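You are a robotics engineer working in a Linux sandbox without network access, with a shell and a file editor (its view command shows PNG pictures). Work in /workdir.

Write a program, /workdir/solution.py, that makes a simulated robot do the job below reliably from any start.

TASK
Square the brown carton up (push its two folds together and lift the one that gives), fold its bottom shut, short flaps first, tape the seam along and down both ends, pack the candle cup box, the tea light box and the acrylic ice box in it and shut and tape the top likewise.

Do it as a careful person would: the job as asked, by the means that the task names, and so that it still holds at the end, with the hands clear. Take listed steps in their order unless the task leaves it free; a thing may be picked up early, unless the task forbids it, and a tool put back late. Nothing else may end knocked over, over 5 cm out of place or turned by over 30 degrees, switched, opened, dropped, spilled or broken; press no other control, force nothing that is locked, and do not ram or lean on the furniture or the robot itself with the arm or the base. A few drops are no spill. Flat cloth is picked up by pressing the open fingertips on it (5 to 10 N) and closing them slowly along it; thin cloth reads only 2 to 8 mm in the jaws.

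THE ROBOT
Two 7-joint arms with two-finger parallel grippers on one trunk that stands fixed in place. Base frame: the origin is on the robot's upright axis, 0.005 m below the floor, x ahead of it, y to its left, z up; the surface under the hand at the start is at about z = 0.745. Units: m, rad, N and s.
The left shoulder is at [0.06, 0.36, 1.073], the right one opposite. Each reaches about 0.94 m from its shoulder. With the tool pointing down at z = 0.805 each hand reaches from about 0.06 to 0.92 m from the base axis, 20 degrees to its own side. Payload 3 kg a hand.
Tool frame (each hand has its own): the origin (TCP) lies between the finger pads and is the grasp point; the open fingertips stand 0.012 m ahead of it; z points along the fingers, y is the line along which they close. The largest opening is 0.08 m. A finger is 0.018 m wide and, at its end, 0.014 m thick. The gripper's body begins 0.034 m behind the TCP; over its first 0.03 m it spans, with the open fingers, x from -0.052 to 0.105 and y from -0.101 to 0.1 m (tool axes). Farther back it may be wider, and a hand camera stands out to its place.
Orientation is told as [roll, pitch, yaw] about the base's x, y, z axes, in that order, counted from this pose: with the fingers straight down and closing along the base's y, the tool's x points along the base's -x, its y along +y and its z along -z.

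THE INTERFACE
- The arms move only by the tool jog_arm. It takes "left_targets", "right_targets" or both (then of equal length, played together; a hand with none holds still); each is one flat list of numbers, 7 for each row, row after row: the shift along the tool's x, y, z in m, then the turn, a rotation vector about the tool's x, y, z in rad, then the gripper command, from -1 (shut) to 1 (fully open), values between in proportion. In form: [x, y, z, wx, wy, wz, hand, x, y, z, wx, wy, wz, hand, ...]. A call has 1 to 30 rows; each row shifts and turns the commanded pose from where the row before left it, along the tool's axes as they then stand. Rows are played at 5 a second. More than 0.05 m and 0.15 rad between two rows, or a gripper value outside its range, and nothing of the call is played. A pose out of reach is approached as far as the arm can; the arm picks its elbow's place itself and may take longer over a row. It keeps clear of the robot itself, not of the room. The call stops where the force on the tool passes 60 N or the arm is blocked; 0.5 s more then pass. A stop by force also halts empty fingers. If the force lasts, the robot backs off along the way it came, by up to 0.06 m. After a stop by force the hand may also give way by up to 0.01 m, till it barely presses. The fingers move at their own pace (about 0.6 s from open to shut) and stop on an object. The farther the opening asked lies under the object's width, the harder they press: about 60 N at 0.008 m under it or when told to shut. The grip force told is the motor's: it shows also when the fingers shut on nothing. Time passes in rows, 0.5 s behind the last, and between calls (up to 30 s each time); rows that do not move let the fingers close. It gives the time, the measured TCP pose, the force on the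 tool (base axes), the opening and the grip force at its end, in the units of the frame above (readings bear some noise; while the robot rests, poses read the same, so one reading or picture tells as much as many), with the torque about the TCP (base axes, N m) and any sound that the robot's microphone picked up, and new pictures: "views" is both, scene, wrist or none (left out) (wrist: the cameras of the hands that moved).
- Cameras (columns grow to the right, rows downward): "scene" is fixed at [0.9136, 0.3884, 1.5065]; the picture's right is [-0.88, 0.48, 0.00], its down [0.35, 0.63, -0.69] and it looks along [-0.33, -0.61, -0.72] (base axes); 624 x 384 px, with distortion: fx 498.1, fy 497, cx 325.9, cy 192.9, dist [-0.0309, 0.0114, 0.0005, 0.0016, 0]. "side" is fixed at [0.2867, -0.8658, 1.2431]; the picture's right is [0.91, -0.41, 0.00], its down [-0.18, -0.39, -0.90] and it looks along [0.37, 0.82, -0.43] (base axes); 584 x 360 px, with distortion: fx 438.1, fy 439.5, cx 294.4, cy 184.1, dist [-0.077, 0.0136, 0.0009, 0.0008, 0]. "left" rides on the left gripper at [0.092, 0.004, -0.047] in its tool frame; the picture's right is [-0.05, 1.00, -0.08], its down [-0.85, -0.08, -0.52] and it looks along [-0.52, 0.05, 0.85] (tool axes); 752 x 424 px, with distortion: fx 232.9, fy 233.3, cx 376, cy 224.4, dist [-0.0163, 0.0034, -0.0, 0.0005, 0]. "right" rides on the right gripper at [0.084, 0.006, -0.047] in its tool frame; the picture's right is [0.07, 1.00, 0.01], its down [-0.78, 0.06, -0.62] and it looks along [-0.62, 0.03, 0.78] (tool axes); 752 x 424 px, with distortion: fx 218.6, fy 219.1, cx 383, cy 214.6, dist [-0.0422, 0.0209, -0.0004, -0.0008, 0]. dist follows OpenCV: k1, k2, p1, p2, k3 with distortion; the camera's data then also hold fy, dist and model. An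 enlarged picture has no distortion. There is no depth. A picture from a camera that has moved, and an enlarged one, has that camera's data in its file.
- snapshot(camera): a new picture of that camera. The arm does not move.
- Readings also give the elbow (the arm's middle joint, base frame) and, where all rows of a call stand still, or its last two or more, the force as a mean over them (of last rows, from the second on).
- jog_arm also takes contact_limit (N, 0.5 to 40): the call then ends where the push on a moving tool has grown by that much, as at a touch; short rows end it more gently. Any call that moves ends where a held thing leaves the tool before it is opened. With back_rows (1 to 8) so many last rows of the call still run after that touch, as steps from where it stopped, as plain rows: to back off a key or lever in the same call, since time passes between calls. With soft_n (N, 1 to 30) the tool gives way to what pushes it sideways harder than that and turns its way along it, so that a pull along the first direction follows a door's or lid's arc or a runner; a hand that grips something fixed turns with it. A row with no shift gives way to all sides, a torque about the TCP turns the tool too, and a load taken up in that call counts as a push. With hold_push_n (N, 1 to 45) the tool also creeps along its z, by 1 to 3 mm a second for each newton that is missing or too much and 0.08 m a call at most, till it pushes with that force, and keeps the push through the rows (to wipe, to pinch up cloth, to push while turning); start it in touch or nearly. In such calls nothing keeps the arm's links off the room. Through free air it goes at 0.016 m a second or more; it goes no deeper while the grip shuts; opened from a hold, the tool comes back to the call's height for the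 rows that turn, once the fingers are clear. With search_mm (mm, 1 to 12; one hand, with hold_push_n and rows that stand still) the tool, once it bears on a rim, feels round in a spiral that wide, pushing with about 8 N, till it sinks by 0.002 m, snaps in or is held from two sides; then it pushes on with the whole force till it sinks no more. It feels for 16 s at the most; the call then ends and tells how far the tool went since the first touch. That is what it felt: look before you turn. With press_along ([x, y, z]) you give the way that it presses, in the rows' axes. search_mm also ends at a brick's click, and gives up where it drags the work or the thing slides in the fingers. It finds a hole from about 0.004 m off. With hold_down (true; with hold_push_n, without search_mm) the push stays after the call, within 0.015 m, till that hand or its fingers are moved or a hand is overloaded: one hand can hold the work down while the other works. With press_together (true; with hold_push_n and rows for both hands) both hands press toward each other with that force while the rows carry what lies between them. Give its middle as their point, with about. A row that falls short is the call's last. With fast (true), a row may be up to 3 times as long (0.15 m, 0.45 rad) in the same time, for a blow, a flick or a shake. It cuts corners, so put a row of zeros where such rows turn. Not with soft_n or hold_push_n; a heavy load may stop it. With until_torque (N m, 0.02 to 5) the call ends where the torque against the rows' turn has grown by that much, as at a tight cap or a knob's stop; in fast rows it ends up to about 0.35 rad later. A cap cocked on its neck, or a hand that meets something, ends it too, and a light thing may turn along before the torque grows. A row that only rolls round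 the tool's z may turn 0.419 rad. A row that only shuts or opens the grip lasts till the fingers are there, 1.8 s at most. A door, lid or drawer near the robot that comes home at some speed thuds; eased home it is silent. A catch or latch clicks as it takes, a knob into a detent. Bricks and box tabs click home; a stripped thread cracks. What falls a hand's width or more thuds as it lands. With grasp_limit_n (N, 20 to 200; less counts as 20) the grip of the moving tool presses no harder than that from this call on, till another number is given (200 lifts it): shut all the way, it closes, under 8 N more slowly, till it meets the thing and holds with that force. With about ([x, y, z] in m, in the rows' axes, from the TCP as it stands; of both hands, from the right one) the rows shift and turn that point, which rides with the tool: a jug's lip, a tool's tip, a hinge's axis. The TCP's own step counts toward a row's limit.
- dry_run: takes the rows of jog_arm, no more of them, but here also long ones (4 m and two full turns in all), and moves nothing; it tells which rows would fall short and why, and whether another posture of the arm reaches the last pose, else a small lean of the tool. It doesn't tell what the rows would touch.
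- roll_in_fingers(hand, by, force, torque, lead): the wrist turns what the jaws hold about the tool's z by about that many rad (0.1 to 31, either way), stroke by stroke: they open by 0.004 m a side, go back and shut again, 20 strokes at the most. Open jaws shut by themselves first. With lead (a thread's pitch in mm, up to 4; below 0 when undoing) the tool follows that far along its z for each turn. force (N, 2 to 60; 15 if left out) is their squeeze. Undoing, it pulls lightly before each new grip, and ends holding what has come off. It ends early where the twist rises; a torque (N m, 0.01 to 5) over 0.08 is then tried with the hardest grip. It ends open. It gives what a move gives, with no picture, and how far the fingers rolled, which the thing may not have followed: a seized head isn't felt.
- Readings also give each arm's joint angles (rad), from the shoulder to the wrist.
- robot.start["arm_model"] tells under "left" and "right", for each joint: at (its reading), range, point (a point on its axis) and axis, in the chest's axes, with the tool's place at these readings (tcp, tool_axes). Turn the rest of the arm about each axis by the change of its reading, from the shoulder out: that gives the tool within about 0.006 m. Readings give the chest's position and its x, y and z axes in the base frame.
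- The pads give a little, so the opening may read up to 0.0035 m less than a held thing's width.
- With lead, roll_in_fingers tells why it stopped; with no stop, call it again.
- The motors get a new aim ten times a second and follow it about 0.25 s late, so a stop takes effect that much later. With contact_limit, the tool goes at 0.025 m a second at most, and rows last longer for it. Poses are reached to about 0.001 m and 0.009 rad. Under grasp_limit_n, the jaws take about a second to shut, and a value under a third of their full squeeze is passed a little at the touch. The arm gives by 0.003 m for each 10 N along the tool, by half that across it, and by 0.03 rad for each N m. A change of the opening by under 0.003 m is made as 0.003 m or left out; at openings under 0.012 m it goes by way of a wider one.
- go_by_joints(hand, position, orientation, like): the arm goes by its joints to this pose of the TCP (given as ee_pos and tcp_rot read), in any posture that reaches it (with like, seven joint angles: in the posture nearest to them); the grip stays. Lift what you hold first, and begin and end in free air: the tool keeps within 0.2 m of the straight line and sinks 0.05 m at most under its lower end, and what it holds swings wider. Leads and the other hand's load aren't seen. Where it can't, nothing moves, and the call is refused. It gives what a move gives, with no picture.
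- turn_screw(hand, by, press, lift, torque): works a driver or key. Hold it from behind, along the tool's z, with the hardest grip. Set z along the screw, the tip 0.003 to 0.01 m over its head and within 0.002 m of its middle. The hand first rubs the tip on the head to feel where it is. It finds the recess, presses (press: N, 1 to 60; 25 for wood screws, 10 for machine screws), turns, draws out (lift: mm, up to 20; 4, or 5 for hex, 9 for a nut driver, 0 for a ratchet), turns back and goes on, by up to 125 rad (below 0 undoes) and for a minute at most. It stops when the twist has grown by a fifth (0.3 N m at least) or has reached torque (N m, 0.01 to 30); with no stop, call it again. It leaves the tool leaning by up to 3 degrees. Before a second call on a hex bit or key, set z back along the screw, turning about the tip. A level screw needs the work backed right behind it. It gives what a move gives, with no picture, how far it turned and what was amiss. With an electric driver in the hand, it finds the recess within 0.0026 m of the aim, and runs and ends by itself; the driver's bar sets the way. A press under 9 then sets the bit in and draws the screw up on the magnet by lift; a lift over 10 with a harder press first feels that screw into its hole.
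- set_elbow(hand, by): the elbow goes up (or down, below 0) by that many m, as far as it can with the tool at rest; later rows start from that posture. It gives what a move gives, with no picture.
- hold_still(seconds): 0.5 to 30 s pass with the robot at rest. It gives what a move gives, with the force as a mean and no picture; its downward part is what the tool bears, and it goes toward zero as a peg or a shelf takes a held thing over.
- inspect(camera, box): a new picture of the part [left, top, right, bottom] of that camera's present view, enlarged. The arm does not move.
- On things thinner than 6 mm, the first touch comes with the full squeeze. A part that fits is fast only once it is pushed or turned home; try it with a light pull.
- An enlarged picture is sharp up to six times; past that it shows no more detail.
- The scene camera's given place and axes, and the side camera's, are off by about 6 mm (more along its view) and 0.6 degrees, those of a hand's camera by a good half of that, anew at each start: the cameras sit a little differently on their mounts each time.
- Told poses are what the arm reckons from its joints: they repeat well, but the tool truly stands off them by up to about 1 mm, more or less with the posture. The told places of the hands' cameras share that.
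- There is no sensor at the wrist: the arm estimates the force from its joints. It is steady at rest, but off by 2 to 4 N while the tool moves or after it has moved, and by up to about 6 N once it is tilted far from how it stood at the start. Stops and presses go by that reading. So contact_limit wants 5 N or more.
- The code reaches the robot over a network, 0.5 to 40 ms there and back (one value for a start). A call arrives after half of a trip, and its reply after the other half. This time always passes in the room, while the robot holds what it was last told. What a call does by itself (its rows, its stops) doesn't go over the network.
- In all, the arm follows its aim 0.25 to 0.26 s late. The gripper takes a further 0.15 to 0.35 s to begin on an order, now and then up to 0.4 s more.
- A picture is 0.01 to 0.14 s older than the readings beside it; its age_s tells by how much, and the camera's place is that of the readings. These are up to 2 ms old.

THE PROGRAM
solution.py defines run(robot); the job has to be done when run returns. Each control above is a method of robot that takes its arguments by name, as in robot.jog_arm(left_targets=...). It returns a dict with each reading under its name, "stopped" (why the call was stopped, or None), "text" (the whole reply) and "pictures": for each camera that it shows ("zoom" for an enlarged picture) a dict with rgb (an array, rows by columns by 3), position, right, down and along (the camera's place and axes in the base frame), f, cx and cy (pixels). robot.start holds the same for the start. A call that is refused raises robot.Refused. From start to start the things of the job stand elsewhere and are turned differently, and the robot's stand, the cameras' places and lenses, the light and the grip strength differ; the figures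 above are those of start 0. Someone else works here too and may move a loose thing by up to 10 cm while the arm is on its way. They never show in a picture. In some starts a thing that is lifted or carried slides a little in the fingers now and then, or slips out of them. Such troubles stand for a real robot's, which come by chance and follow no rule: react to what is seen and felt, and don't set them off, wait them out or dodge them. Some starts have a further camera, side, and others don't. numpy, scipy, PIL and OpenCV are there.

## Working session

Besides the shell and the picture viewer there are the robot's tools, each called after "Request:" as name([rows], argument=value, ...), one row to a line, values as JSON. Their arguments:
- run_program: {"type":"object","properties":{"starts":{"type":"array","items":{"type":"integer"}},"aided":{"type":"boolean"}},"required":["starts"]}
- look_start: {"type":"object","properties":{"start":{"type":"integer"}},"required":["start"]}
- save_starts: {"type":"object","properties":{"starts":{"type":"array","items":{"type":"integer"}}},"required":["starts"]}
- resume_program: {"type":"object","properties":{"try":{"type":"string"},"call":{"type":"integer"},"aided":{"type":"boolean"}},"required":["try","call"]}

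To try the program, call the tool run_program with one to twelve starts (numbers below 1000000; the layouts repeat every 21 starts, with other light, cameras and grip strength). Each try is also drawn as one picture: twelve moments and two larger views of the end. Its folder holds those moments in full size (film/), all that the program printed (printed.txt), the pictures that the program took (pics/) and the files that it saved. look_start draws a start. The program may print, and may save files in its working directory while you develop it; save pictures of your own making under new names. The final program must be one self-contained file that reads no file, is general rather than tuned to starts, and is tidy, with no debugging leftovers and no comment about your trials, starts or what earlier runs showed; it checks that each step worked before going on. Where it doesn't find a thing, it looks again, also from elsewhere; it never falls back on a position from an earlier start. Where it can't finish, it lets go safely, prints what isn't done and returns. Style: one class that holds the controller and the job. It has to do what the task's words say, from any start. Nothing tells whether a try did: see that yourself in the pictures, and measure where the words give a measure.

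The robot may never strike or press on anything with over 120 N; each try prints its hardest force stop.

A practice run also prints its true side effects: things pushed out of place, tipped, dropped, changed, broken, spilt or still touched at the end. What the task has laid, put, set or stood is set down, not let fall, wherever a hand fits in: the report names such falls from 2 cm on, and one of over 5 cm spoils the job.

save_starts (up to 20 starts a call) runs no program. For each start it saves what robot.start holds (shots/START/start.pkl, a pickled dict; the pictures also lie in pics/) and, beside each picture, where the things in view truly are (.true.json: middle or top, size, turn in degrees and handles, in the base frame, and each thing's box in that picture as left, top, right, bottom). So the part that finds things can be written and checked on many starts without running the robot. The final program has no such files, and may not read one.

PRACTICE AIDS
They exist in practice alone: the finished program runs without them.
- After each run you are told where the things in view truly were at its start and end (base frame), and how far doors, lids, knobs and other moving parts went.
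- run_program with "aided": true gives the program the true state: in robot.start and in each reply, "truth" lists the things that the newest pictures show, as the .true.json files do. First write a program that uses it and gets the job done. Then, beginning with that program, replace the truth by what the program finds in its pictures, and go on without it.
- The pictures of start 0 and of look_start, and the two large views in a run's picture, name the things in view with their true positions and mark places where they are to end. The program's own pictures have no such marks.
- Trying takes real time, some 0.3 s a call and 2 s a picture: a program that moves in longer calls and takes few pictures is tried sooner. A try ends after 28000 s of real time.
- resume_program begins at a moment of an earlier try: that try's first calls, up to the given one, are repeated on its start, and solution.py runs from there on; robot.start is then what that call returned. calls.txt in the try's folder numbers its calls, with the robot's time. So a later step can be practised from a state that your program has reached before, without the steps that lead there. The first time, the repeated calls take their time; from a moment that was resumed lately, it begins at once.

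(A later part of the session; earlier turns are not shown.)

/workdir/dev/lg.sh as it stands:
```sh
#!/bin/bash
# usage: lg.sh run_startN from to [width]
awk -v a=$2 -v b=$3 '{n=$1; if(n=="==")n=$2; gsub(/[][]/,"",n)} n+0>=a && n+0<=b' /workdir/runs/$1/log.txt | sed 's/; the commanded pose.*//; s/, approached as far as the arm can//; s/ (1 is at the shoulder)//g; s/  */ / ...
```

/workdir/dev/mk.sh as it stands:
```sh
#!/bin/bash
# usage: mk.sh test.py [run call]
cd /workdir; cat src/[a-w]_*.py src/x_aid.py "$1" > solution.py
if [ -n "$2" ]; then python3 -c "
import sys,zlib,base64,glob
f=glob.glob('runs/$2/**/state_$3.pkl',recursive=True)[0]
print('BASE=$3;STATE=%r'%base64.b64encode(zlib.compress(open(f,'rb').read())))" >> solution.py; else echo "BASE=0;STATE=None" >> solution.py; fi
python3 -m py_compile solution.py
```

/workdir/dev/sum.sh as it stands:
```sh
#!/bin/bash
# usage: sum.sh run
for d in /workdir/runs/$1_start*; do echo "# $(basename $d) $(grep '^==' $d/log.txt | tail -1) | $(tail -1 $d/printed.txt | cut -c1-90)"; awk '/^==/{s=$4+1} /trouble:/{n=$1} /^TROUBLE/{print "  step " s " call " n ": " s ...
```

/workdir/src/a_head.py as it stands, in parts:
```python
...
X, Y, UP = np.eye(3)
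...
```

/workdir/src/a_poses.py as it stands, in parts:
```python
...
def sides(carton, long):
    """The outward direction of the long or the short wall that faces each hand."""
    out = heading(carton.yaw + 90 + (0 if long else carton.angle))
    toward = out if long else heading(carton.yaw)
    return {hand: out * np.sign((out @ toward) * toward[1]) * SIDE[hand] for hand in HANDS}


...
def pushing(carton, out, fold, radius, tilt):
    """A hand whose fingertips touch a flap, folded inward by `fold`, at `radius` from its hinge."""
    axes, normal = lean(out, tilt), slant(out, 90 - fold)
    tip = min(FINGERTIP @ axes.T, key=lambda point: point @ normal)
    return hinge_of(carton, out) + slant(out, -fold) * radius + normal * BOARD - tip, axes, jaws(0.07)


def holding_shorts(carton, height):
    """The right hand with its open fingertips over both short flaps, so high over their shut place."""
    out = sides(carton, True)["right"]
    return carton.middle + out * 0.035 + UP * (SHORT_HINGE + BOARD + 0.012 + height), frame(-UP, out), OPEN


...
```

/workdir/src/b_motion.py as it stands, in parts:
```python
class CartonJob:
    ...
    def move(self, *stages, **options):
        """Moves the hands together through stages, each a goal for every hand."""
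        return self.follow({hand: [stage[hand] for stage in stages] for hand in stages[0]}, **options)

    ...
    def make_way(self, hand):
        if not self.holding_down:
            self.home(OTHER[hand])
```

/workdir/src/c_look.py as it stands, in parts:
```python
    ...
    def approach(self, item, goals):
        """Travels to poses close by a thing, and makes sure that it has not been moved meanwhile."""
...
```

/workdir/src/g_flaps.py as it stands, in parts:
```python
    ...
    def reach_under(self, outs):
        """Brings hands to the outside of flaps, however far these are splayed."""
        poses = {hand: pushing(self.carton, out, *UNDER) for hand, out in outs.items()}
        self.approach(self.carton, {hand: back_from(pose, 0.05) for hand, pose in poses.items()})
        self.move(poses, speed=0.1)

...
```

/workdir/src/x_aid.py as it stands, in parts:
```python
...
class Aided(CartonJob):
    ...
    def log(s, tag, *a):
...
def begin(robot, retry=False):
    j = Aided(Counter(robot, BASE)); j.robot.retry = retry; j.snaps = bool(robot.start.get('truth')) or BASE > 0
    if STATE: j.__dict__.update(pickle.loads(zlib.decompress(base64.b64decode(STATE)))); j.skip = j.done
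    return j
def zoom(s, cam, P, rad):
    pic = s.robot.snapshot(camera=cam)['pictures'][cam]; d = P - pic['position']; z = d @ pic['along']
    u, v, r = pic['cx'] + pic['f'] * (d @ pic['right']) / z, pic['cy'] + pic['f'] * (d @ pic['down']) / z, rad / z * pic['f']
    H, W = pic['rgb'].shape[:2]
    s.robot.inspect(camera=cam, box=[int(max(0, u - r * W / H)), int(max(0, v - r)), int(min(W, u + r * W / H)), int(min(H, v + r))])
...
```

Request:
run_program(starts=[1,4,10,13,14], aided=true)

```text
start 1: the program ran to its end; ended at 379 s after 156 calls; force stops 0; side effects: none; picture: runs/070_start1/film.png
truly, at the start (base frame, m): brown carton middle [0.579, -0.194, 0.749], turned -60.0 degrees; candle cup box middle [0.466, -0.067, 0.769], turned 30.0 degrees; brown carton inside top [0.54, -0.216, 0.819], turned -60.0 degrees; tea light box middle [0.59, 0.057, 0.767], turned 138.0 degrees; acrylic ice box middle [0.683, -0.035, 0.768], turned 132.0 degrees; brown carton back bottom flap middle [0.574, -0.353, 0.758], turned to 0.0 degrees (shut 90.0, open 0.0); brown carton right bottom flap middle [0.591, -0.375, 0.752], turned to -0.0 degrees (shut 90.0, open 0.0); brown carton front bottom flap middle [0.505, -0.237, 0.749], turned to 0.0 degrees (shut 90.0, open 0.0); brown carton back wall middle [0.647, -0.31, 0.758], turned to 178.0 degrees (shut 90.0, open 0.0); brown carton right wall middle [0.661, -0.334, 0.752], turned to 2.0 degrees (shut 90.0, open 0.0); brown carton left bottom flap middle [0.495, -0.211, 0.756], turned to 0.0 degrees (shut 90.0, open 0.0); brown carton left wall middle [0.565, -0.17, 0.756], turned to 2.0 degrees (shut 90.0, open 0.0); brown carton left top flap middle [0.635, -0.129, 0.756],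 turned to 0.0 degrees (shut 90.0, open 0.0); brown carton back top flap middle [0.72, -0.267, 0.758], turned to 0.0 degrees (shut 90.0, open 0.0); brown carton right top flap middle [0.731, -0.293, 0.752], turned to -0.0 degrees (shut 90.0, open 0.0); brown carton front top flap middle [0.652, -0.151, 0.749], turned to 0.0 degrees (shut 90.0, open 0.0)
truly, at the end (base frame, m): brown carton middle [0.519, 0.004, 0.867], turned -91.0 degrees; candle cup box middle [0.767, 0.188, 0.769], turned 1.0 degrees; brown carton inside top [0.588, 0.004, 0.911], turned -91.0 degrees; tea light box middle [0.815, -0.198, 0.767], turned 108.0 degrees; acrylic ice box middle [0.812, -0.013, 0.768], turned 40.0 degrees; brown carton right bottom flap middle [0.566, -0.139, 0.948], turned to 0.0 degrees (shut 90.0, open 0.0); brown carton left bottom flap middle [0.571, 0.053, 0.948], turned to -0.0 degrees (shut 90.0, open 0.0); brown carton back bottom flap middle [0.619, -0.091, 0.952], turned to -1.4 degrees (shut 90.0, open 0.0); brown carton front bottom flap middle [0.519, 0.004, 0.952], turned to 0.2 degrees (shut 90.0, open 0.0); brown carton right wall middle [0.566, -0.14, 0.867], turned to 45.7 degrees (shut 90.0, open 0.0); brown carton left wall middle [0.571, 0.053, 0.867], turned to 45.7 degrees (shut 90.0, open 0.0); brown carton back wall middle [0.618, -0.091, 0.867], turned to 134.3 degrees (shut 90.0, open 0.0); brown carton right top flap middle [0.566, -0.139, 0.785], turned to 0.5 degrees (shut 90.0, open 0.0); brown carton left top flap middle [0.571, 0.053, 0.785], turned to -0.6 degrees (shut 90.0, open 0.0); brown carton back top flap middle [0.618, -0.091, 0.781], turned to 0.6 degrees (shut 90.0, open 0.0); brown carton front top flap middle [0.519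, 0.004, 0.782], turned to 1.2 degrees (shut 90.0, open 0.0)
truly, parts that move: brown carton back bottom flap turns from 90 (shut) to 0 (open) degrees: 0 at the start, -12.8 to 0.3 on the way, -1.4 at the end; brown carton right bottom flap turns from 90 (shut) to 0 (open) degrees: -0 at the start, -0 to -0 on the way, 0 at the end; brown carton front bottom flap turns from 90 (shut) to 0 (open) degrees: 0 at the start, 0 to 0.2 on the way, 0.2 at the end; brown carton back wall turns from 90 (shut) to 0 (open) degrees: 178 at the start, 93.5 to 178 on the way, 134.3 at the end; brown carton right wall turns from 90 (shut) to 0 (open) degrees: 2 at the start, 2 to 86.5 on the way, 45.7 at the end; brown carton left bottom flap turns from 90 (shut) to 0 (open) degrees: 0 at the start, 0 to 0 on the way, -0 at the end; brown carton left wall turns from 90 (shut) to 0 (open) degrees: 2 at the start, 2 to 86.5 on the way, 45.7 at the end; brown carton left top flap turns from 90 (shut) to 0 (open) degrees: 0 at the start, -0.6 to 0 on the way, -0.6 at the end
Stopped (the carton is not to be seen). Not done: squaring the carton up, and all that follows it.

start 4: the program ran to its end; ended at 650 s after 283 calls; force stops 0; side effects: none; picture: runs/070_start4/film.png
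truly, at the start (base frame, m): brown carton middle [0.67, -0.178, 0.747], turned -64.0 degrees; candle cup box middle [0.432, 0.028, 0.766], turned 99.0 degrees; brown carton inside top [0.63, -0.197, 0.816], turned -64.0 degrees; tea light box middle [0.557, 0.047, 0.764], turned -57.0 degrees; acrylic ice box middle [0.694, 0.132, 0.765], turned -83.0 degrees; brown carton back bottom flap middle [0.653, -0.336, 0.755], turned to 0.0 degrees (shut 90.0, open 0.0); brown carton front bottom flap middle [0.594, -0.215, 0.747], turned to 0.0 degrees (shut 90.0, open 0.0); brown carton right bottom flap middle [0.669, -0.359, 0.749], turned to -0.0 degrees (shut 90.0, open 0.0); brown carton left bottom flap middle [0.585, -0.189, 0.753], turned to 0.0 degrees (shut 90.0, open 0.0); brown carton back wall middle [0.73, -0.299, 0.755], turned to 178.0 degrees (shut 90.0, open 0.0); brown carton right wall middle [0.742, -0.324, 0.749], turned to 2.0 degrees (shut 90.0, open 0.0); brown carton left wall middle [0.658, -0.153, 0.753], turned to 2.0 degrees (shut 90.0, open 0.0); brown carton back top flap middle [0.806, -0.261, 0.755], turned to 0.0 degrees (shut 90.0, open 0.0); brown carton right top flap middle [0.815, -0.288, 0.749], turned to -0.0 degrees (shut 90.0, open 0.0); brown carton left top flap middle [0.731, -0.117, 0.753], turned to 0.0 degrees (shut 90.0, open 0.0); brown carton front top flap middle [0.747, -0.14, 0.747], turned to 0.0 degrees (shut 90.0, open 0.0)
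truly, at the end (base frame, m): brown carton middle [0.575, 0.045, 0.864], turned -179.0 degrees; candle cup box middle [0.821, 0.284, 0.766], turned 128.0 degrees; brown carton inside top [0.576, -0.024, 0.908], turned -179.0 degrees; tea light box middle [0.408, 0.003, 0.764], turned -87.0 degrees; acrylic ice box middle [0.709, 0.253, 0.765], turned -53.0 degrees; door lever middle [0.808, 0.718, 1.025], turned to -0.0 degrees (shut 0.0, open 40.0)
truly, parts that move: brown carton back bottom flap turns from 90 (shut) to 0 (open) degrees: 0 at the start, -25.2 to 90.3 on the way, 90.3 at the end; brown carton front bottom flap turns from 90 (shut) to 0 (open) degrees: 0 at the start, -0.5 to 90.3 on the way, 90.3 at the end; brown carton right bottom flap turns from 90 (shut) to 0 (open) degrees: -0 at the start, -24.2 to 121.1 on the way, 90 at the end; brown carton left bottom flap turns from 90 (shut) to 0 (open) degrees: 0 at the start, -24.4 to 120.4 on the way, 90 at the end; brown carton back wall turns from 90 (shut) to 0 (open) degrees: 178 at the start, 45 to 178 on the way, 91.7 at the end; brown carton right wall turns from 90 (shut) to 0 (open) degrees: 2 at the start, 2 to 135 on the way, 88.3 at the end; brown carton left wall turns from 90 (shut) to 0 (open) degrees: 2 at the start, 2 to 135 on the way, 88.3 at the end; brown carton back top flap turns from 90 (shut) to 0 (open) degrees: 0 at the start, -0.8 to 9.5 on the way, 3.5 at the end
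Stopped (the carton has been moved). Not done: turning the carton over, and all that follows it.

start 10: the program ran to its end; ended at 543 s after 222 calls; force stops 0; side effects: none; picture: runs/070_start10/film.png
truly, at the start (base frame, m): brown carton middle [0.656, 0.088, 0.733], turned 64.0 degrees; candle cup box middle [0.524, 0.375, 0.752], turned -117.0 degrees; brown carton inside top [0.696, 0.068, 0.802], turned 64.0 degrees; tea light box middle [0.417, 0.244, 0.75], turned -151.0 degrees; acrylic ice box middle [0.386, 0.137, 0.751], turned -33.0 degrees; brown carton back top flap middle [0.639, 0.247, 0.742], turned to 0.0 degrees (shut 90.0, open 0.0); brown carton back wall middle [0.716, 0.209, 0.742], turned to 178.0 degrees (shut 90.0, open 0.0); brown carton left wall middle [0.644, 0.063, 0.739], turned to 2.0 degrees (shut 90.0, open 0.0); brown carton left top flap middle [0.571, 0.099, 0.739], turned to 0.0 degrees (shut 90.0, open 0.0); brown carton left bottom flap middle [0.717, 0.027, 0.739], turned to 0.0 degrees (shut 90.0, open 0.0); brown carton front top flap middle [0.58, 0.125, 0.733], turned to 0.0 degrees (shut 90.0, open 0.0); brown carton front bottom flap middle [0.733, 0.05, 0.733], turned to 0.0 degrees (shut 90.0, open 0.0); brown carton right bottom flap middle [0.801, 0.198, 0.735], turned to -0.0 degrees (shut 90.0, open 0.0); leaflet middle [0.924, 0.389, 0.864], turned -19.0 degrees; brown carton back bottom flap middle [0.792, 0.172, 0.742], turned to 0.0 degrees (shut 90.0, open 0.0)
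truly, at the end (base frame, m): brown carton middle [0.534, 0.014, 0.85], turned 10.0 degrees; candle cup box middle [0.606, 0.504, 0.752], turned 156.0 degrees; brown carton inside top [0.522, 0.082, 0.895], turned 10.0 degrees; tea light box middle [0.641, 0.605, 0.75], turned 149.0 degrees; acrylic ice box middle [0.342, 0.15, 0.751], turned -93.0 degrees; brown carton back bottom flap middle [0.518, 0.141, 0.934], turned to 17.1 degrees (shut 90.0, open 0.0); brown carton back wall middle [0.516, 0.151, 0.85], turned to 92.8 degrees (shut 90.0, open 0.0)
truly, parts that move: brown carton back top flap turns from 90 (shut) to 0 (open) degrees: 0 at the start, -0.6 to 1.2 on the way, 0.1 at the end; brown carton back wall turns from 90 (shut) to 0 (open) degrees: 178 at the start, 46 to 178 on the way, 92.8 at the end; brown carton left wall turns from 90 (shut) to 0 (open) degrees: 2 at the start, 2 to 134 on the way, 87.2 at the end; brown carton left top flap turns from 90 (shut) to 0 (open) degrees: 0 at the start, -1.7 to 0 on the way, -1.3 at the end; brown carton left bottom flap turns from 90 (shut) to 0 (open) degrees: 0 at the start, -25.4 to 121.2 on the way, 80.2 at the end; brown carton front top flap turns from 90 (shut) to 0 (open) degrees: 0 at the start, -0.2 to 3.9 on the way, 1.5 at the end; brown carton front bottom flap turns from 90 (shut) to 0 (open) degrees: 0 at the start, 0 to 1.3 on the way, 1.2 at the end; brown carton right bottom flap turns from 90 (shut) to 0 (open) degrees: -0 at the start, -23.5 to 124.8 on the way, 87.5 at the end
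Stopped (a long flap jams). Not done: folding the bottom shut, and all that follows it.

start 13: the program ran to its end; ended at 727 s after 316 calls; force stops 1, the hardest at 65 N; side effects: none; picture: runs/070_start13/film.png
truly, at the start (base frame, m): brown carton middle [0.564, -0.093, 0.742], turned -14.0 degrees; candle cup box middle [0.702, 0.075, 0.762], turned 83.0 degrees; brown carton inside top [0.553, -0.136, 0.812], turned -14.0 degrees; tea light box middle [0.631, 0.121, 0.76], turned -104.0 degrees; acrylic ice box middle [0.488, 0.17, 0.761], turned 55.0 degrees; red tape gun middle [0.541, -0.353, 0.77], turned 57.0 degrees; brown carton left bottom flap middle [0.517, -0.165, 0.749], turned to 0.0 degrees (shut 90.0, open 0.0); brown carton front bottom flap middle [0.543, -0.175, 0.742], turned to 0.0 degrees (shut 90.0, open 0.0); brown carton back bottom flap middle [0.674, -0.209, 0.751], turned to 0.0 degrees (shut 90.0, open 0.0); brown carton left wall middle [0.537, -0.086, 0.749], turned to 2.0 degrees (shut 90.0, open 0.0); brown carton back wall middle [0.695, -0.126, 0.751], turned to 178.0 degrees (shut 90.0, open 0.0); brown carton front top flap middle [0.585, -0.01, 0.742], turned to 0.0 degrees (shut 90.0, open 0.0); brown carton left top flap middle [0.557, -0.007, 0.749], turned to 0.0 degrees (shut 90.0, open 0.0); brown carton back top flap middle [0.716, -0.044, 0.751], turned to 0.0 degrees (shut 90.0, open 0.0)
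truly, at the end (base frame, m): brown carton middle [0.597, -0.009, 0.86], turned -178.0 degrees; candle cup box middle [0.805, 0.167, 0.762], turned 143.0 degrees; brown carton inside top [0.6, -0.078, 0.904], turned -178.0 degrees; tea light box middle [0.721, -0.482, 0.76], turned -104.0 degrees; acrylic ice box middle [0.383, -0.28, 0.761], turned -35.0 degrees; red tape gun middle [0.486, -0.522, 0.77], turned -34.0 degrees
truly, parts that move: brown carton left bottom flap turns from 90 (shut) to 0 (open) degrees: 0 at the start, -27.6 to 124 on the way, 90 at the end; brown carton front bottom flap turns from 90 (shut) to 0 (open) degrees: 0 at the start, -0.2 to 90.3 on the way, 90.3 at the end; brown carton back bottom flap turns from 90 (shut) to 0 (open) degrees: 0 at the start, -13.4 to 90.3 on the way, 90.3 at the end; brown carton left wall turns from 90 (shut) to 0 (open) degrees: 2 at the start, 2 to 134.8 on the way, 89 at the end; brown carton back wall turns from 90 (shut) to 0 (open) degrees: 178 at the start, 45.2 to 178 on the way, 91 at the end; brown carton front top flap turns from 90 (shut) to 0 (open) degrees: 0 at the start, -1.4 to 14.7 on the way, -0.2 at the end; brown carton left top flap turns from 90 (shut) to 0 (open) degrees: 0 at the start, -2 to 0 on the way, -1.2 at the end; brown carton back top flap turns from 90 (shut) to 0 (open) degrees: 0 at the start, -0.4 to 18.8 on the way, 7.7 at the end
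Stopped (the carton has been moved). Not done: turning the carton over, and all that follows it.

start 14: the program ran to its end; ended at 493 s after 201 calls; force stops 0; side effects: none; picture: runs/070_start14/film.png
truly, at the start (base frame, m): brown carton middle [0.459, -0.099, 0.744], turned -120.0 degrees; candle cup box middle [0.45, 0.085, 0.764], turned 69.0 degrees; brown carton inside top [0.42, -0.077, 0.814], turned -120.0 degrees; tea light box middle [0.356, 0.135, 0.762], turned -171.0 degrees; acrylic ice box middle [0.643, 0.102, 0.763], turned -143.0 degrees; brown carton back top flap middle [0.464, -0.259, 0.753], turned to 0.0 degrees (shut 90.0, open 0.0); brown carton right top flap middle [0.446, -0.281, 0.747], turned to -0.0 degrees (shut 90.0, open 0.0); brown carton front top flap middle [0.532, -0.142, 0.744], turned to 0.0 degrees (shut 90.0, open 0.0); brown carton left top flap middle [0.543, -0.117, 0.751], turned to 0.0 degrees (shut 90.0, open 0.0); red tape gun middle [0.474, -0.435, 0.772], turned 13.0 degrees; brown carton back wall middle [0.39, -0.216, 0.753], turned to 178.0 degrees (shut 90.0, open 0.0); leaflet middle [0.835, -0.234, 0.875], turned -74.0 degrees; brown carton right wall middle [0.376, -0.24, 0.747], turned to 2.0 degrees (shut 90.0, open 0.0); brown carton left wall middle [0.473, -0.076, 0.751], turned to 2.0 degrees (shut 90.0, open 0.0); brown carton back bottom flap middle [0.317, -0.173, 0.753], turned to 0.0 degrees (shut 90.0, open 0.0); brown carton right bottom flap middle [0.306, -0.198, 0.747], turned to -0.0 degrees (shut 90.0, open 0.0)
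truly, at the end (base frame, m): brown carton middle [0.482, 0.059, 0.862], turned -170.0 degrees; candle cup box middle [0.809, 0.148, 0.764], turned 99.0 degrees; tea light box middle [0.625, -0.273, 0.762], turned -81.0 degrees; acrylic ice box middle [0.297, 0.176, 0.763], turned 158.0 degrees; red tape gun middle [0.474, -0.435, 0.772], turned 13.0 degrees
truly, parts that move: brown carton back top flap turns from 90 (shut) to 0 (open) degrees: 0 at the start, -0.5 to 6.7 on the way, 1.8 at the end; brown carton right top flap turns from 90 (shut) to 0 (open) degrees: -0 at the start, -0 to 1.4 on the way, 1.2 at the end; brown carton front top flap turns from 90 (shut) to 0 (open) degrees: 0 at the start, -0.4 to 3 on the way, -0 at the end; brown carton left top flap turns from 90 (shut) to 0 (open) degrees: 0 at the start, -1.8 to 0 on the way, -1.1 at the end; brown carton back wall turns from 90 (shut) to 0 (open) degrees: 178 at the start, 45.6 to 178 on the way, 92.4 at the end; brown carton right wall turns from 90 (shut) to 0 (open) degrees: 2 at the start, 2 to 134.4 on the way, 87.6 at the end; brown carton left wall turns from 90 (shut) to 0 (open) degrees: 2 at the start, 2 to 134.4 on the way, 87.6 at the end; brown carton back bottom flap turns from 90 (shut) to 0 (open) degrees: 0 at the start, -27.1 to 0 on the way, -7.9 at the end
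Stopped (a long flap jams). Not done: folding the bottom shut, and all that follows it.
```

```bash
cd /workdir && dev/sum.sh 070 | grep -v '^#' | cut -c1-170; dev/lg.sh 070_start1 122 156 200; echo; dev/lg.sh 070_start10 175 200 200; echo;  dev/lg.sh 070_start14 150 175 200; echo; grep -h approach runs/070_start{4,13}/log.txt | awk '$1>250' | sed 's/  */ /g'
```

```text
  step 2 call 63: follow < travel < set_down < clear_away < make_room < make_room_to_open stopped in row 8 (left hand): the held thing left the tool; the commanded pose i
  step 5 call 148: find < find_carton < stand_up the carton is not to be seen
  step 2 call 20: take < clear_away < make_room < make_room_to_open the fingers met something beside the candle cup box
  step 9 call 189: fold_long_flaps a long flap jams
  step 9 call 204: fold_long_flaps a long flap jams
  step 9 call 219: fold_long_flaps a long flap jams
  step 9 call 176: follow < push < fold_long_flaps stopped in row 22 (right hand): the force on the tool passed its limit at 65 N (the readings are from after the stop); 
  step 12 call 295: approach < turn_over the carton has been moved
  step 12 call 304: approach < turn_over the carton has been moved
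  step 12 call 313: approach < turn_over the carton has been moved
  step 9 call 168: fold_long_flaps a long flap jams
  step 9 call 183: fold_long_flaps a long flap jams
  step 9 call 198: fold_long_flaps a long flap jams
  step 12 call 262: approach < turn_over the carton has been moved
  step 12 call 271: approach < turn_over the carton has been moved
  step 12 call 280: approach < turn_over the carton has been moved
124 opened: L[2.7 3.8 0.8] R[-1.6 -4.2 2.5] | th 86.4 mid [ 0.61 -0.082 0.822] yaw -87.8
130 found: carton off [-2. -1. 0.] yaw -0.0 ang 31.7 support 0.53
== 130 step 4 open_up t=319
133 approach: carton off [-2. -1. 0.] yaw -0.0 ang 31.7 | there off [-1. -1. 0.] yaw -0.0 ang 32.3 | gain -0.00 support 0.50
139 hanging: L[ 0.3 0.3 -0.6] R[-1.2 0.9 -0.8] | th 46.4 mid [ 0.562 -0.043 0.946] yaw -90.0
144 found: carton off [ 93. -102. 0.] yaw 7.3 ang 25.4 support 0.33
146 found: carton off [ 224. -236. 0.] yaw 23.3 ang 28.5 support 0.32
148 trouble: L[-1.6 -0.1 0.5] R[-1. 0.8 -0.5] | th 45.7 mid [ 0.568 -0.043 0.867] yaw -90.6
154 found: carton off [ 17. -126. 0.] yaw 20.9 ang 33.1 support 0.23
156 found: carton off [ 224. -234. 0.] yaw 23.0 ang 30.0 support 0.31

179 found: carton off [-0. 0. -0.] yaw -0.1 ang 88.2 support 0.48
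179 carton: off [-0. 0. -0.] yaw -0.1 ang 88.2 folds [70. -9. 67. 0.] || th 88.0 bb=-10 lb=67 rb=70 mid [0.512 0.159 0.85 ] yaw 10.2
== 179 step 8 swivel t=428
182 approach: carton off [-0. 0. -0.] yaw -0.1 ang 88.2 | there off [-0. 1. -0.] yaw 0.0 ang 87.8 | gain 0.02 support 0.53
185 approach: carton off [ 1. -0. 0.] yaw 0.0 ang 88.2 | there off [1. 1. 0.] yaw 0.1 ang 86.8 | gain -0.04 support 0.33
 [187] ['stopped in row 24 (left hand']
189 trouble: L[-1. 4.6 2.9] R[ 0.6 -4.1 2.6] | th 87.2 bb=25 lb=98 rb=99 ft=4 mid [0.516 0.132 0.85 ] yaw 10.2
194 found: carton off [0. 0. 0.] yaw -0.1 ang 87.5 support 0.46
194 carton: off [0. 0. 0.] yaw -0.1 ang 87.5 folds [115. 15. 115. 2.] || th 87.2 bb=15 lb=80 rb=88 mid [0.516 0.132 0.85 ] yaw 10.2
197 approach: carton off [0. 0. 0.] yaw -0.1 ang 87.5 | there off [-0. 0. 0.] yaw -0.1 ang 87.0 | gain 0.00 support 0.43
200 approach: carton off [ 1. -1. 0.] yaw -0.3 ang 87.5 | there off [ 2. -0. 0.] yaw 0.0 ang 88.4 | gain -0.06 support 0.34

158 found: carton off [-0. -0. 0.] yaw -0.1 ang 89.1 support 0.43
158 carton: off [-0. -0. 0.] yaw -0.1 ang 89.1 folds [68. -7. 69. -0.] || th 88.9 bb=-8 lb=68 rb=67 mid [0.479 0.063 0.862] yaw -170.1
== 158 step 8 swivel t=379
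161 approach: carton off [-0. -0. 0.] yaw -0.2 ang 89.1 | there off [-1. 1. 0.] yaw -0.2 ang 89.0 | gain -0.00 support 0.42
164 approach: carton off [-0. -1. 0.] yaw -0.0 ang 89.1 | there off [ 3. -2. 0.] yaw 0.7 ang 90.0 | gain -0.16 support 0.40
 [166] ['stopped in row 25 (left hand']
168 trouble: L[0.9 4. 4.7] R[ 1.3 -1.9 2.6] | th 88.2 bb=-8 fb=34 lb=96 rb=95 bt=7 mid [0.483 0.042 0.861] yaw -170.2
173 found: carton off [-0. -0. 0.] yaw -0.0 ang 88.0 support 0.44
173 carton: off [-1. -0. 0.] yaw 0.0 ang 88.0 folds [ 72. -7. 115. 15.] || th 87.9 bb=-8 fb=16 lb=86 rb=72 mid [0.483 0.036 0.862] yaw -170.2

260 approach: carton off [-0. 1. 0.] yaw -0.4 ang 88.9 | there off [-0. -7. 0.] yaw 2.0 ang 82.2 | gain -0.01 support 0.37
TROUBLE require:57 < approach:908 < turn_over:1325 the carton has been moved
269 approach: carton off [-0. 1. 0.] yaw -0.3 ang 88.8 | there off [-3. 3. 0.] yaw 13.5 ang 88.6 | gain 0.16 support 0.25
TROUBLE require:57 < approach:908 < turn_over:1325 the carton has been moved
278 approach: carton off [-0. 1. 0.] yaw -0.4 ang 88.9 | there off [3. 4. 0.] yaw -9.7 ang 87.7 | gain -0.15 support 0.26
TROUBLE require:57 < approach:908 < turn_over:1325 the carton has been moved
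293 approach: carton off [-0. 0. 0.] yaw -0.1 ang 89.3 | there off [ 2. -12. 0.] yaw -0.3 ang 82.6 | gain -0.29 support 0.39
TROUBLE require:57 < approach:908 < turn_over:1325 the carton has been moved
302 approach: carton off [-0. 0. 0.] yaw 0.0 ang 89.0 | there off [ 1. -12. 0.] yaw -0.9 ang 98.3 | gain -0.30 support 0.40
TROUBLE require:57 < approach:908 < turn_over:1325 the carton has been moved
311 approach: carton off [-0. -0. 0.] yaw 0.1 ang 88.9 | there off [ 1. -13. 0.] yaw -0.4 ang 98.9 | gain -0.30 support 0.42
TROUBLE require:57 < approach:908 < turn_over:1325 the carton has been moved
```

```bash
cd /workdir && grep -h -B3 -A3 "left half" runs/070_start{4,13}/log.txt | grep -v approach | sed 's/  */ /g; s/ T \[.*//' | cut -c1-170; grep -h -B1 "step 8" runs/070_start{4,13}/log.txt | grep carton | sed 's/.*||//; s/ T \[.*//'; cat > dev/t.py <<'E'

def run(robot):
    s = begin(robot); carton = s.carton; outs = sides(carton, True); depth = -0.03
    s.make_way("right")
    s.approach(carton, {"right": holding_shorts(carton, 0.07)})
    s.move({"right": holding_shorts(carton, depth)}, speed=0.05); s.log('held')
    carton.folds[::2] = 115
    s.reach_under({"left": outs["left"]})
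    stages = [((-30, 0.055, 46), depth), ((0, 0.056, 50), depth), ((10, 0.056, 52), depth), ((20, 0.055, 55), depth), ((28, 0.055, 53), depth), ((35, 0.054, 52), depth),
                  ((41, 0.054, 49), depth), ((46, 0.054, 46), depth), ((46.5, 0.054, 46), -0.022), ((47, 0.054, 46), -0.005), ((53, 0.054, 45), -0.005)]
    for stage, height in stages:
        s.move({"left": pushing(carton, outs["left"], *stage), "right": holding_shorts(carton, height)}, speed=0.04)
        s.log(str(stage[0]))
    s.robot.snapshot(camera='left'); zoom(s, 'side', carton.middle + UP * 0.1, 0.08); zoom(s, 'scene', carton.middle + UP * 0.1, 0.08)
E
dev/mk.sh dev/t.py 070_start10 179
```

```text
== 157 step 8 swivel t=373
168 left half: L[-2. 2.2 10.9] R[ 2. 0.6 -0.1] | th 88.9 bb=-5 fb=35 lb=86 rb=83 bt=9 ft=-4 mid [ 0.574 -0.046 0.863] yaw 179.9
172 left long: L[-0.4 -1.3 11.5] R[ 0.3 -0.4 0.4] | th 88.7 bb=-5 fb=90 lb=90 rb=90 bt=3 ft=10 mid [ 0.574 -0.025 0.865] yaw 179.8
176 right long: L[-2. 4.5 6.7] R[ 0.2 -7.3 7.7] | th 88.7 bb=90 fb=90 lb=90 rb=90 bt=3 ft=16 mid [ 0.574 -0.021 0.863] yaw 179.9
181 found: carton off [-1. 1. -0.] yaw -0.1 ang 88.7 support 0.47
--
== 157 step 8 swivel t=386
168 left half: L[1. 5. 2.3] R[ 0.3 -8.2 -1.6] | th 87.8 bb=3 lb=90 rb=89 bt=6 mid [ 0.609 -0.073 0.876] yaw -179.6
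172 left long: L[ 0.2 -2.9 1.8] R[ 0.5 -0.9 -1.8] | th 88.9 fb=7 lb=75 rb=74 bt=6 mid [ 0.594 -0.098 0.859] yaw -172.1
 [174] ['stopped in row 22 (right hand): the force on the tool passed its limit at 65 N (the readings are from after the stop); the commanded pose is now the measured on'
176 trouble: L[-1.7 2.5 0.2] R[ 1.2 -3.5 0.7] | th 89.9 bb=9 fb=11 lb=75 rb=75 bt=5 mid [ 0.591 -0.043 0.871] yaw -179.8
--
181 carton: off [-1. -0. -0.] yaw 0.4 ang 89.5 folds [ 74. 2. 115. 11.] || th 89.9 fb=11 lb=75 rb=74 bt=5 mid [ 0.591 -0.079 0.86 ] yaw -179.9
191 left half: L[-0.5 -1.6 6.9] R[-0.5 0.2 -0.6] | th 88.8 fb=42 lb=87 rb=84 bt=19 mid [ 0.591 -0.099 0.858] yaw -179.4
195 left long: L[ 0.6 -6.1 11.6] R[ 0. 0.4 -0.8] | th 88.9 fb=90 lb=90 rb=90 bt=7 ft=10 mid [ 0.591 -0.082 0.86 ] yaw -179.4
199 right long: L[-1. 2.1 7.8] R[-2.1 -8.5 10.7] | th 89.1 bb=90 fb=90 lb=90 rb=90 bt=7 ft=15 mid [ 0.591 -0.078 0.858] yaw -179.4
204 found: carton off [-1. -0. 0.] yaw 0.3 ang 88.6 support 0.46
 th 89.7 bb=-7 lb=68 rb=68 mid [ 0.575 -0.016  0.864] yaw -179.7
 th 90.2 lb=68 rb=68 mid [ 0.608 -0.017  0.86 ] yaw -179.5
```

Request:
resume_program(try="070_start10", call=179, aided=true)

```text
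start 10: the program ran to its end; ended at 458 s after 47 calls; force stops 0; side effects: carton left bottom is still touched; carton back bottom is still touched; carton right bottom is still touched; picture: runs/071_start10/film.png
truly, at the start (base frame, m): brown carton middle [0.656, 0.088, 0.733], turned 64.0 degrees; candle cup box middle [0.524, 0.375, 0.752], turned -117.0 degrees; brown carton inside top [0.696, 0.068, 0.802], turned 64.0 degrees; tea light box middle [0.417, 0.244, 0.75], turned -151.0 degrees; acrylic ice box middle [0.386, 0.137, 0.751], turned -33.0 degrees; brown carton back top flap middle [0.639, 0.247, 0.742], turned to 0.0 degrees (shut 90.0, open 0.0); brown carton back wall middle [0.716, 0.209, 0.742], turned to 178.0 degrees (shut 90.0, open 0.0); brown carton left wall middle [0.644, 0.063, 0.739], turned to 2.0 degrees (shut 90.0, open 0.0); brown carton left top flap middle [0.571, 0.099, 0.739], turned to 0.0 degrees (shut 90.0, open 0.0); brown carton left bottom flap middle [0.717, 0.027, 0.739], turned to 0.0 degrees (shut 90.0, open 0.0); brown carton front top flap middle [0.58, 0.125, 0.733], turned to 0.0 degrees (shut 90.0, open 0.0); brown carton front bottom flap middle [0.733, 0.05, 0.733], turned to 0.0 degrees (shut 90.0, open 0.0); brown carton right bottom flap middle [0.801, 0.198, 0.735], turned to -0.0 degrees (shut 90.0, open 0.0); leaflet middle [0.924, 0.389, 0.864], turned -19.0 degrees; brown carton back bottom flap middle [0.792, 0.172, 0.742], turned to 0.0 degrees (shut 90.0, open 0.0)
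truly, at the end (base frame, m): brown carton middle [0.523, 0.063, 0.85], turned 10.0 degrees; candle cup box middle [0.606, 0.504, 0.752], turned 156.0 degrees; tea light box middle [0.641, 0.605, 0.75], turned 149.0 degrees; acrylic ice box middle [0.342, 0.15, 0.751], turned -93.0 degrees; brown carton back bottom flap middle [0.508, 0.186, 0.932], turned to 25.9 degrees (shut 90.0, open 0.0); brown carton right bottom flap middle [0.576, 0.144, 0.892], turned to 98.5 degrees (shut 90.0, open 0.0); brown carton front bottom flap middle [0.523, 0.064, 0.935], turned to 1.4 degrees (shut 90.0, open 0.0); brown carton left bottom flap middle [0.453, 0.119, 0.893], turned to 96.8 degrees (shut 90.0, open 0.0); brown carton back wall middle [0.505, 0.201, 0.85], turned to 92.9 degrees (shut 90.0, open 0.0); brown carton right wall middle [0.609, 0.149, 0.85], turned to 87.1 degrees (shut 90.0, open 0.0); brown carton left wall middle [0.419, 0.115, 0.85], turned to 87.1 degrees (shut 90.0, open 0.0); brown carton front top flap middle [0.522, 0.066, 0.765], turned to 4.3 degrees (shut 90.0, open 0.0); brown carton back top flap middle [0.505, 0.201, 0.765], turned to -0.6 degrees (shut 90.0, open 0.0); brown carton right top flap middle [0.609, 0.148, 0.769], turned to 1.1 degrees (shut 90.0, open 0.0); brown carton left top flap middle [0.418, 0.115, 0.769], turned to -1.3 degrees (shut 90.0, open 0.0); red tape gun middle [0.919, -0.004, 0.76], turned 67.0 degrees
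truly, parts that move: brown carton back top flap turns from 90 (shut) to 0 (open) degrees: 0 at the start, -0.6 to 1.1 on the way, -0.6 at the end; brown carton back wall turns from 90 (shut) to 0 (open) degrees: 178 at the start, 46 to 178 on the way, 92.9 at the end; brown carton left wall turns from 90 (shut) to 0 (open) degrees: 2 at the start, 2 to 134 on the way, 87.1 at the end; brown carton left top flap turns from 90 (shut) to 0 (open) degrees: 0 at the start, -1.7 to 0 on the way, -1.3 at the end; brown carton left bottom flap turns from 90 (shut) to 0 (open) degrees: 0 at the start, -25.4 to 122.4 on the way, 96.8 at the end; brown carton front top flap turns from 90 (shut) to 0 (open) degrees: 0 at the start, -0.8 to 4.3 on the way, 4.3 at the end; brown carton front bottom flap turns from 90 (shut) to 0 (open) degrees: 0 at the start, 0 to 7.8 on the way, 1.4 at the end; brown carton right bottom flap turns from 90 (shut) to 0 (open) degrees: -0 at the start, -23.5 to 129.3 on the way, 98.5 at the end
```

```bash
cd /workdir && dev/lg.sh 071_start10 170 300 200 | grep -v approach
```

```text
185 held: L[-1.9 1.4 0.8] R[ 1.4 -1.1 7. ] | th 87.7 bb=-10 lb=119 rb=125 mid [0.509 0.159 0.85 ] yaw 9.7
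191 -30: L[ 0. -0.2 -1.8] R[2.2 0.7 4.7] | th 87.6 bb=-10 lb=120 rb=126 mid [0.508 0.159 0.85 ] yaw 9.5
194 0: L[-2.4 4.2 -0.4] R[ 1.3 -2.7 5.5] | th 87.5 lb=120 rb=127 mid [0.509 0.158 0.851] yaw 9.6
197 10: L[-2.2 3.3 0. ] R[ 1.9 -2.4 5.1] | th 87.4 bb=10 lb=120 rb=127 mid [0.509 0.158 0.851] yaw 9.7
200 20: L[-2.1 4.8 1.5] R[ 0.9 -3.8 5.9] | th 87.3 bb=19 lb=120 rb=127 mid [0.509 0.158 0.851] yaw 9.8
203 28: L[-1.8 5. 1.3] R[ 1.4 -4.2 5.2] | th 87.1 bb=24 lb=120 rb=127 mid [0.509 0.156 0.851] yaw 10.0
206 35: L[-1.4 4.9 3.4] R[ 1.8 -3.4 4.7] | th 87.3 bb=31 lb=120 rb=127 ft=2 mid [0.509 0.156 0.85 ] yaw 10.1
209 41: L[-1.1 4.8 -0.4] R[ 1.7 -6.4 4.9] | th 86.9 bb=33 fb=8 lb=122 rb=129 mid [0.51 0.152 0.855] yaw 10.3
212 46: L[-1.2 7.7 2. ] R[ 0.8 -7.7 5.5] | th 86.7 bb=36 fb=7 lb=122 rb=129 mid [0.51 0.15 0.854] yaw 10.3
215 46.5: L[-1.5 6.6 4. ] R[ 1.9 -6.7 -0.9] | th 86.8 bb=34 lb=118 rb=123 ft=4 mid [0.511 0.148 0.853] yaw 10.1
218 47: L[-1. 7.4 4.3] R[ 0.8 -6.3 -2.4] | th 87.1 bb=24 lb=96 rb=98 ft=4 mid [0.513 0.133 0.85 ] yaw 10.0
221 53: L[-3. 9.7 13.3] R[-0.3 -7.9 -2.1] | th 87.1 bb=26 lb=97 rb=98 ft=4 mid [0.514 0.132 0.85 ] yaw 10.1
```

```bash
cd /workdir && grep -o "^[0-9]* [0-9.-]*:\|T \[.*" runs/071_start10/log.txt | tr '\n' ' ' | sed 's/  */ /g'; echo; grep -h "left half\|left long\|right long" runs/070_start13/log.txt runs/059_start0/log.txt | sed 's/  */ /g' | cut -c1-190
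```

```text
T [ 0. 0. -1.] 191 -30: T [-0. 0. -1.] 194 0: T [-0. 0.01 -1. ] 197 10: T [-0. 0.01 -1. ] 200 20: T [-0. 0.01 -1. ] 203 28: T [-0. 0.01 -1. ] 206 35: T [-0. 0.01 -1. ] 209 41: T [-0.01 0.06 -1. ] 212 46: T [-0.01 0.05 -1. ] 215 46.5: T [-0.01 0.05 -1. ] 218 47: T [ 0. 0. -1.] 221 53: T [-0. 0. -1.] 
168 left half: L[1. 5. 2.3] R[ 0.3 -8.2 -1.6] | th 87.8 bb=3 lb=90 rb=89 bt=6 mid [ 0.609 -0.073 0.876] yaw -179.6 T [-0. 0. -1.]
172 left long: L[ 0.2 -2.9 1.8] R[ 0.5 -0.9 -1.8] | th 88.9 fb=7 lb=75 rb=74 bt=6 mid [ 0.594 -0.098 0.859] yaw -172.1 T [-0. 0. -1.]
191 left half: L[-0.5 -1.6 6.9] R[-0.5 0.2 -0.6] | th 88.8 fb=42 lb=87 rb=84 bt=19 mid [ 0.591 -0.099 0.858] yaw -179.4 T [-0. 0.03 -1. ]
195 left long: L[ 0.6 -6.1 11.6] R[ 0. 0.4 -0.8] | th 88.9 fb=90 lb=90 rb=90 bt=7 ft=10 mid [ 0.591 -0.082 0.86 ] yaw -179.4 T [ 0. -0.02 -1. ]
199 right long: L[-1. 2.1 7.8] R[-2.1 -8.5 10.7] | th 89.1 bb=90 fb=90 lb=90 rb=90 bt=7 ft=15 mid [ 0.591 -0.078 0.858] yaw -179.4 T [ 0. -0.01 -1. ]
157 left long: L[ 0.1 1.5 10.1] R[-0.1 -1.3 3.8] | th 88.3 fb=90 lb=93 rb=93 ft=2 mid [ 0.561 -0.019 0.864] yaw -180.0 T [ 0. 0. -1.]
162 right long: L[-1.3 3.6 9.5] R[-4.7 -6.1 13.6] | th 88.2 bb=90 fb=90 lb=90 rb=90 ft=4 mid [ 0.561 -0.017 0.864] yaw -179.9 T [ 0. 0. -1.]
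408 left long: L[ 1.2 -0.5 8.9] R[-0.7 -2.2 7.1] | th 88.2 bb=90 fb=90 lb=90 rb=90 bt=90 ft=-50 lt=90 rt=90 mid [ 0.575 -0.022 0.797] yaw -178.7 T [0. 0. 1.]
413 right long: L[1.2 2.3 7.8] R[-2.1 -3.7 10.9] | th 88.2 bb=90 fb=90 lb=90 rb=90 bt=90 ft=90 lt=90 rt=90 mid [ 0.574 -0.02 0.797] yaw -178.8 T [-0. 0. 1.]
```

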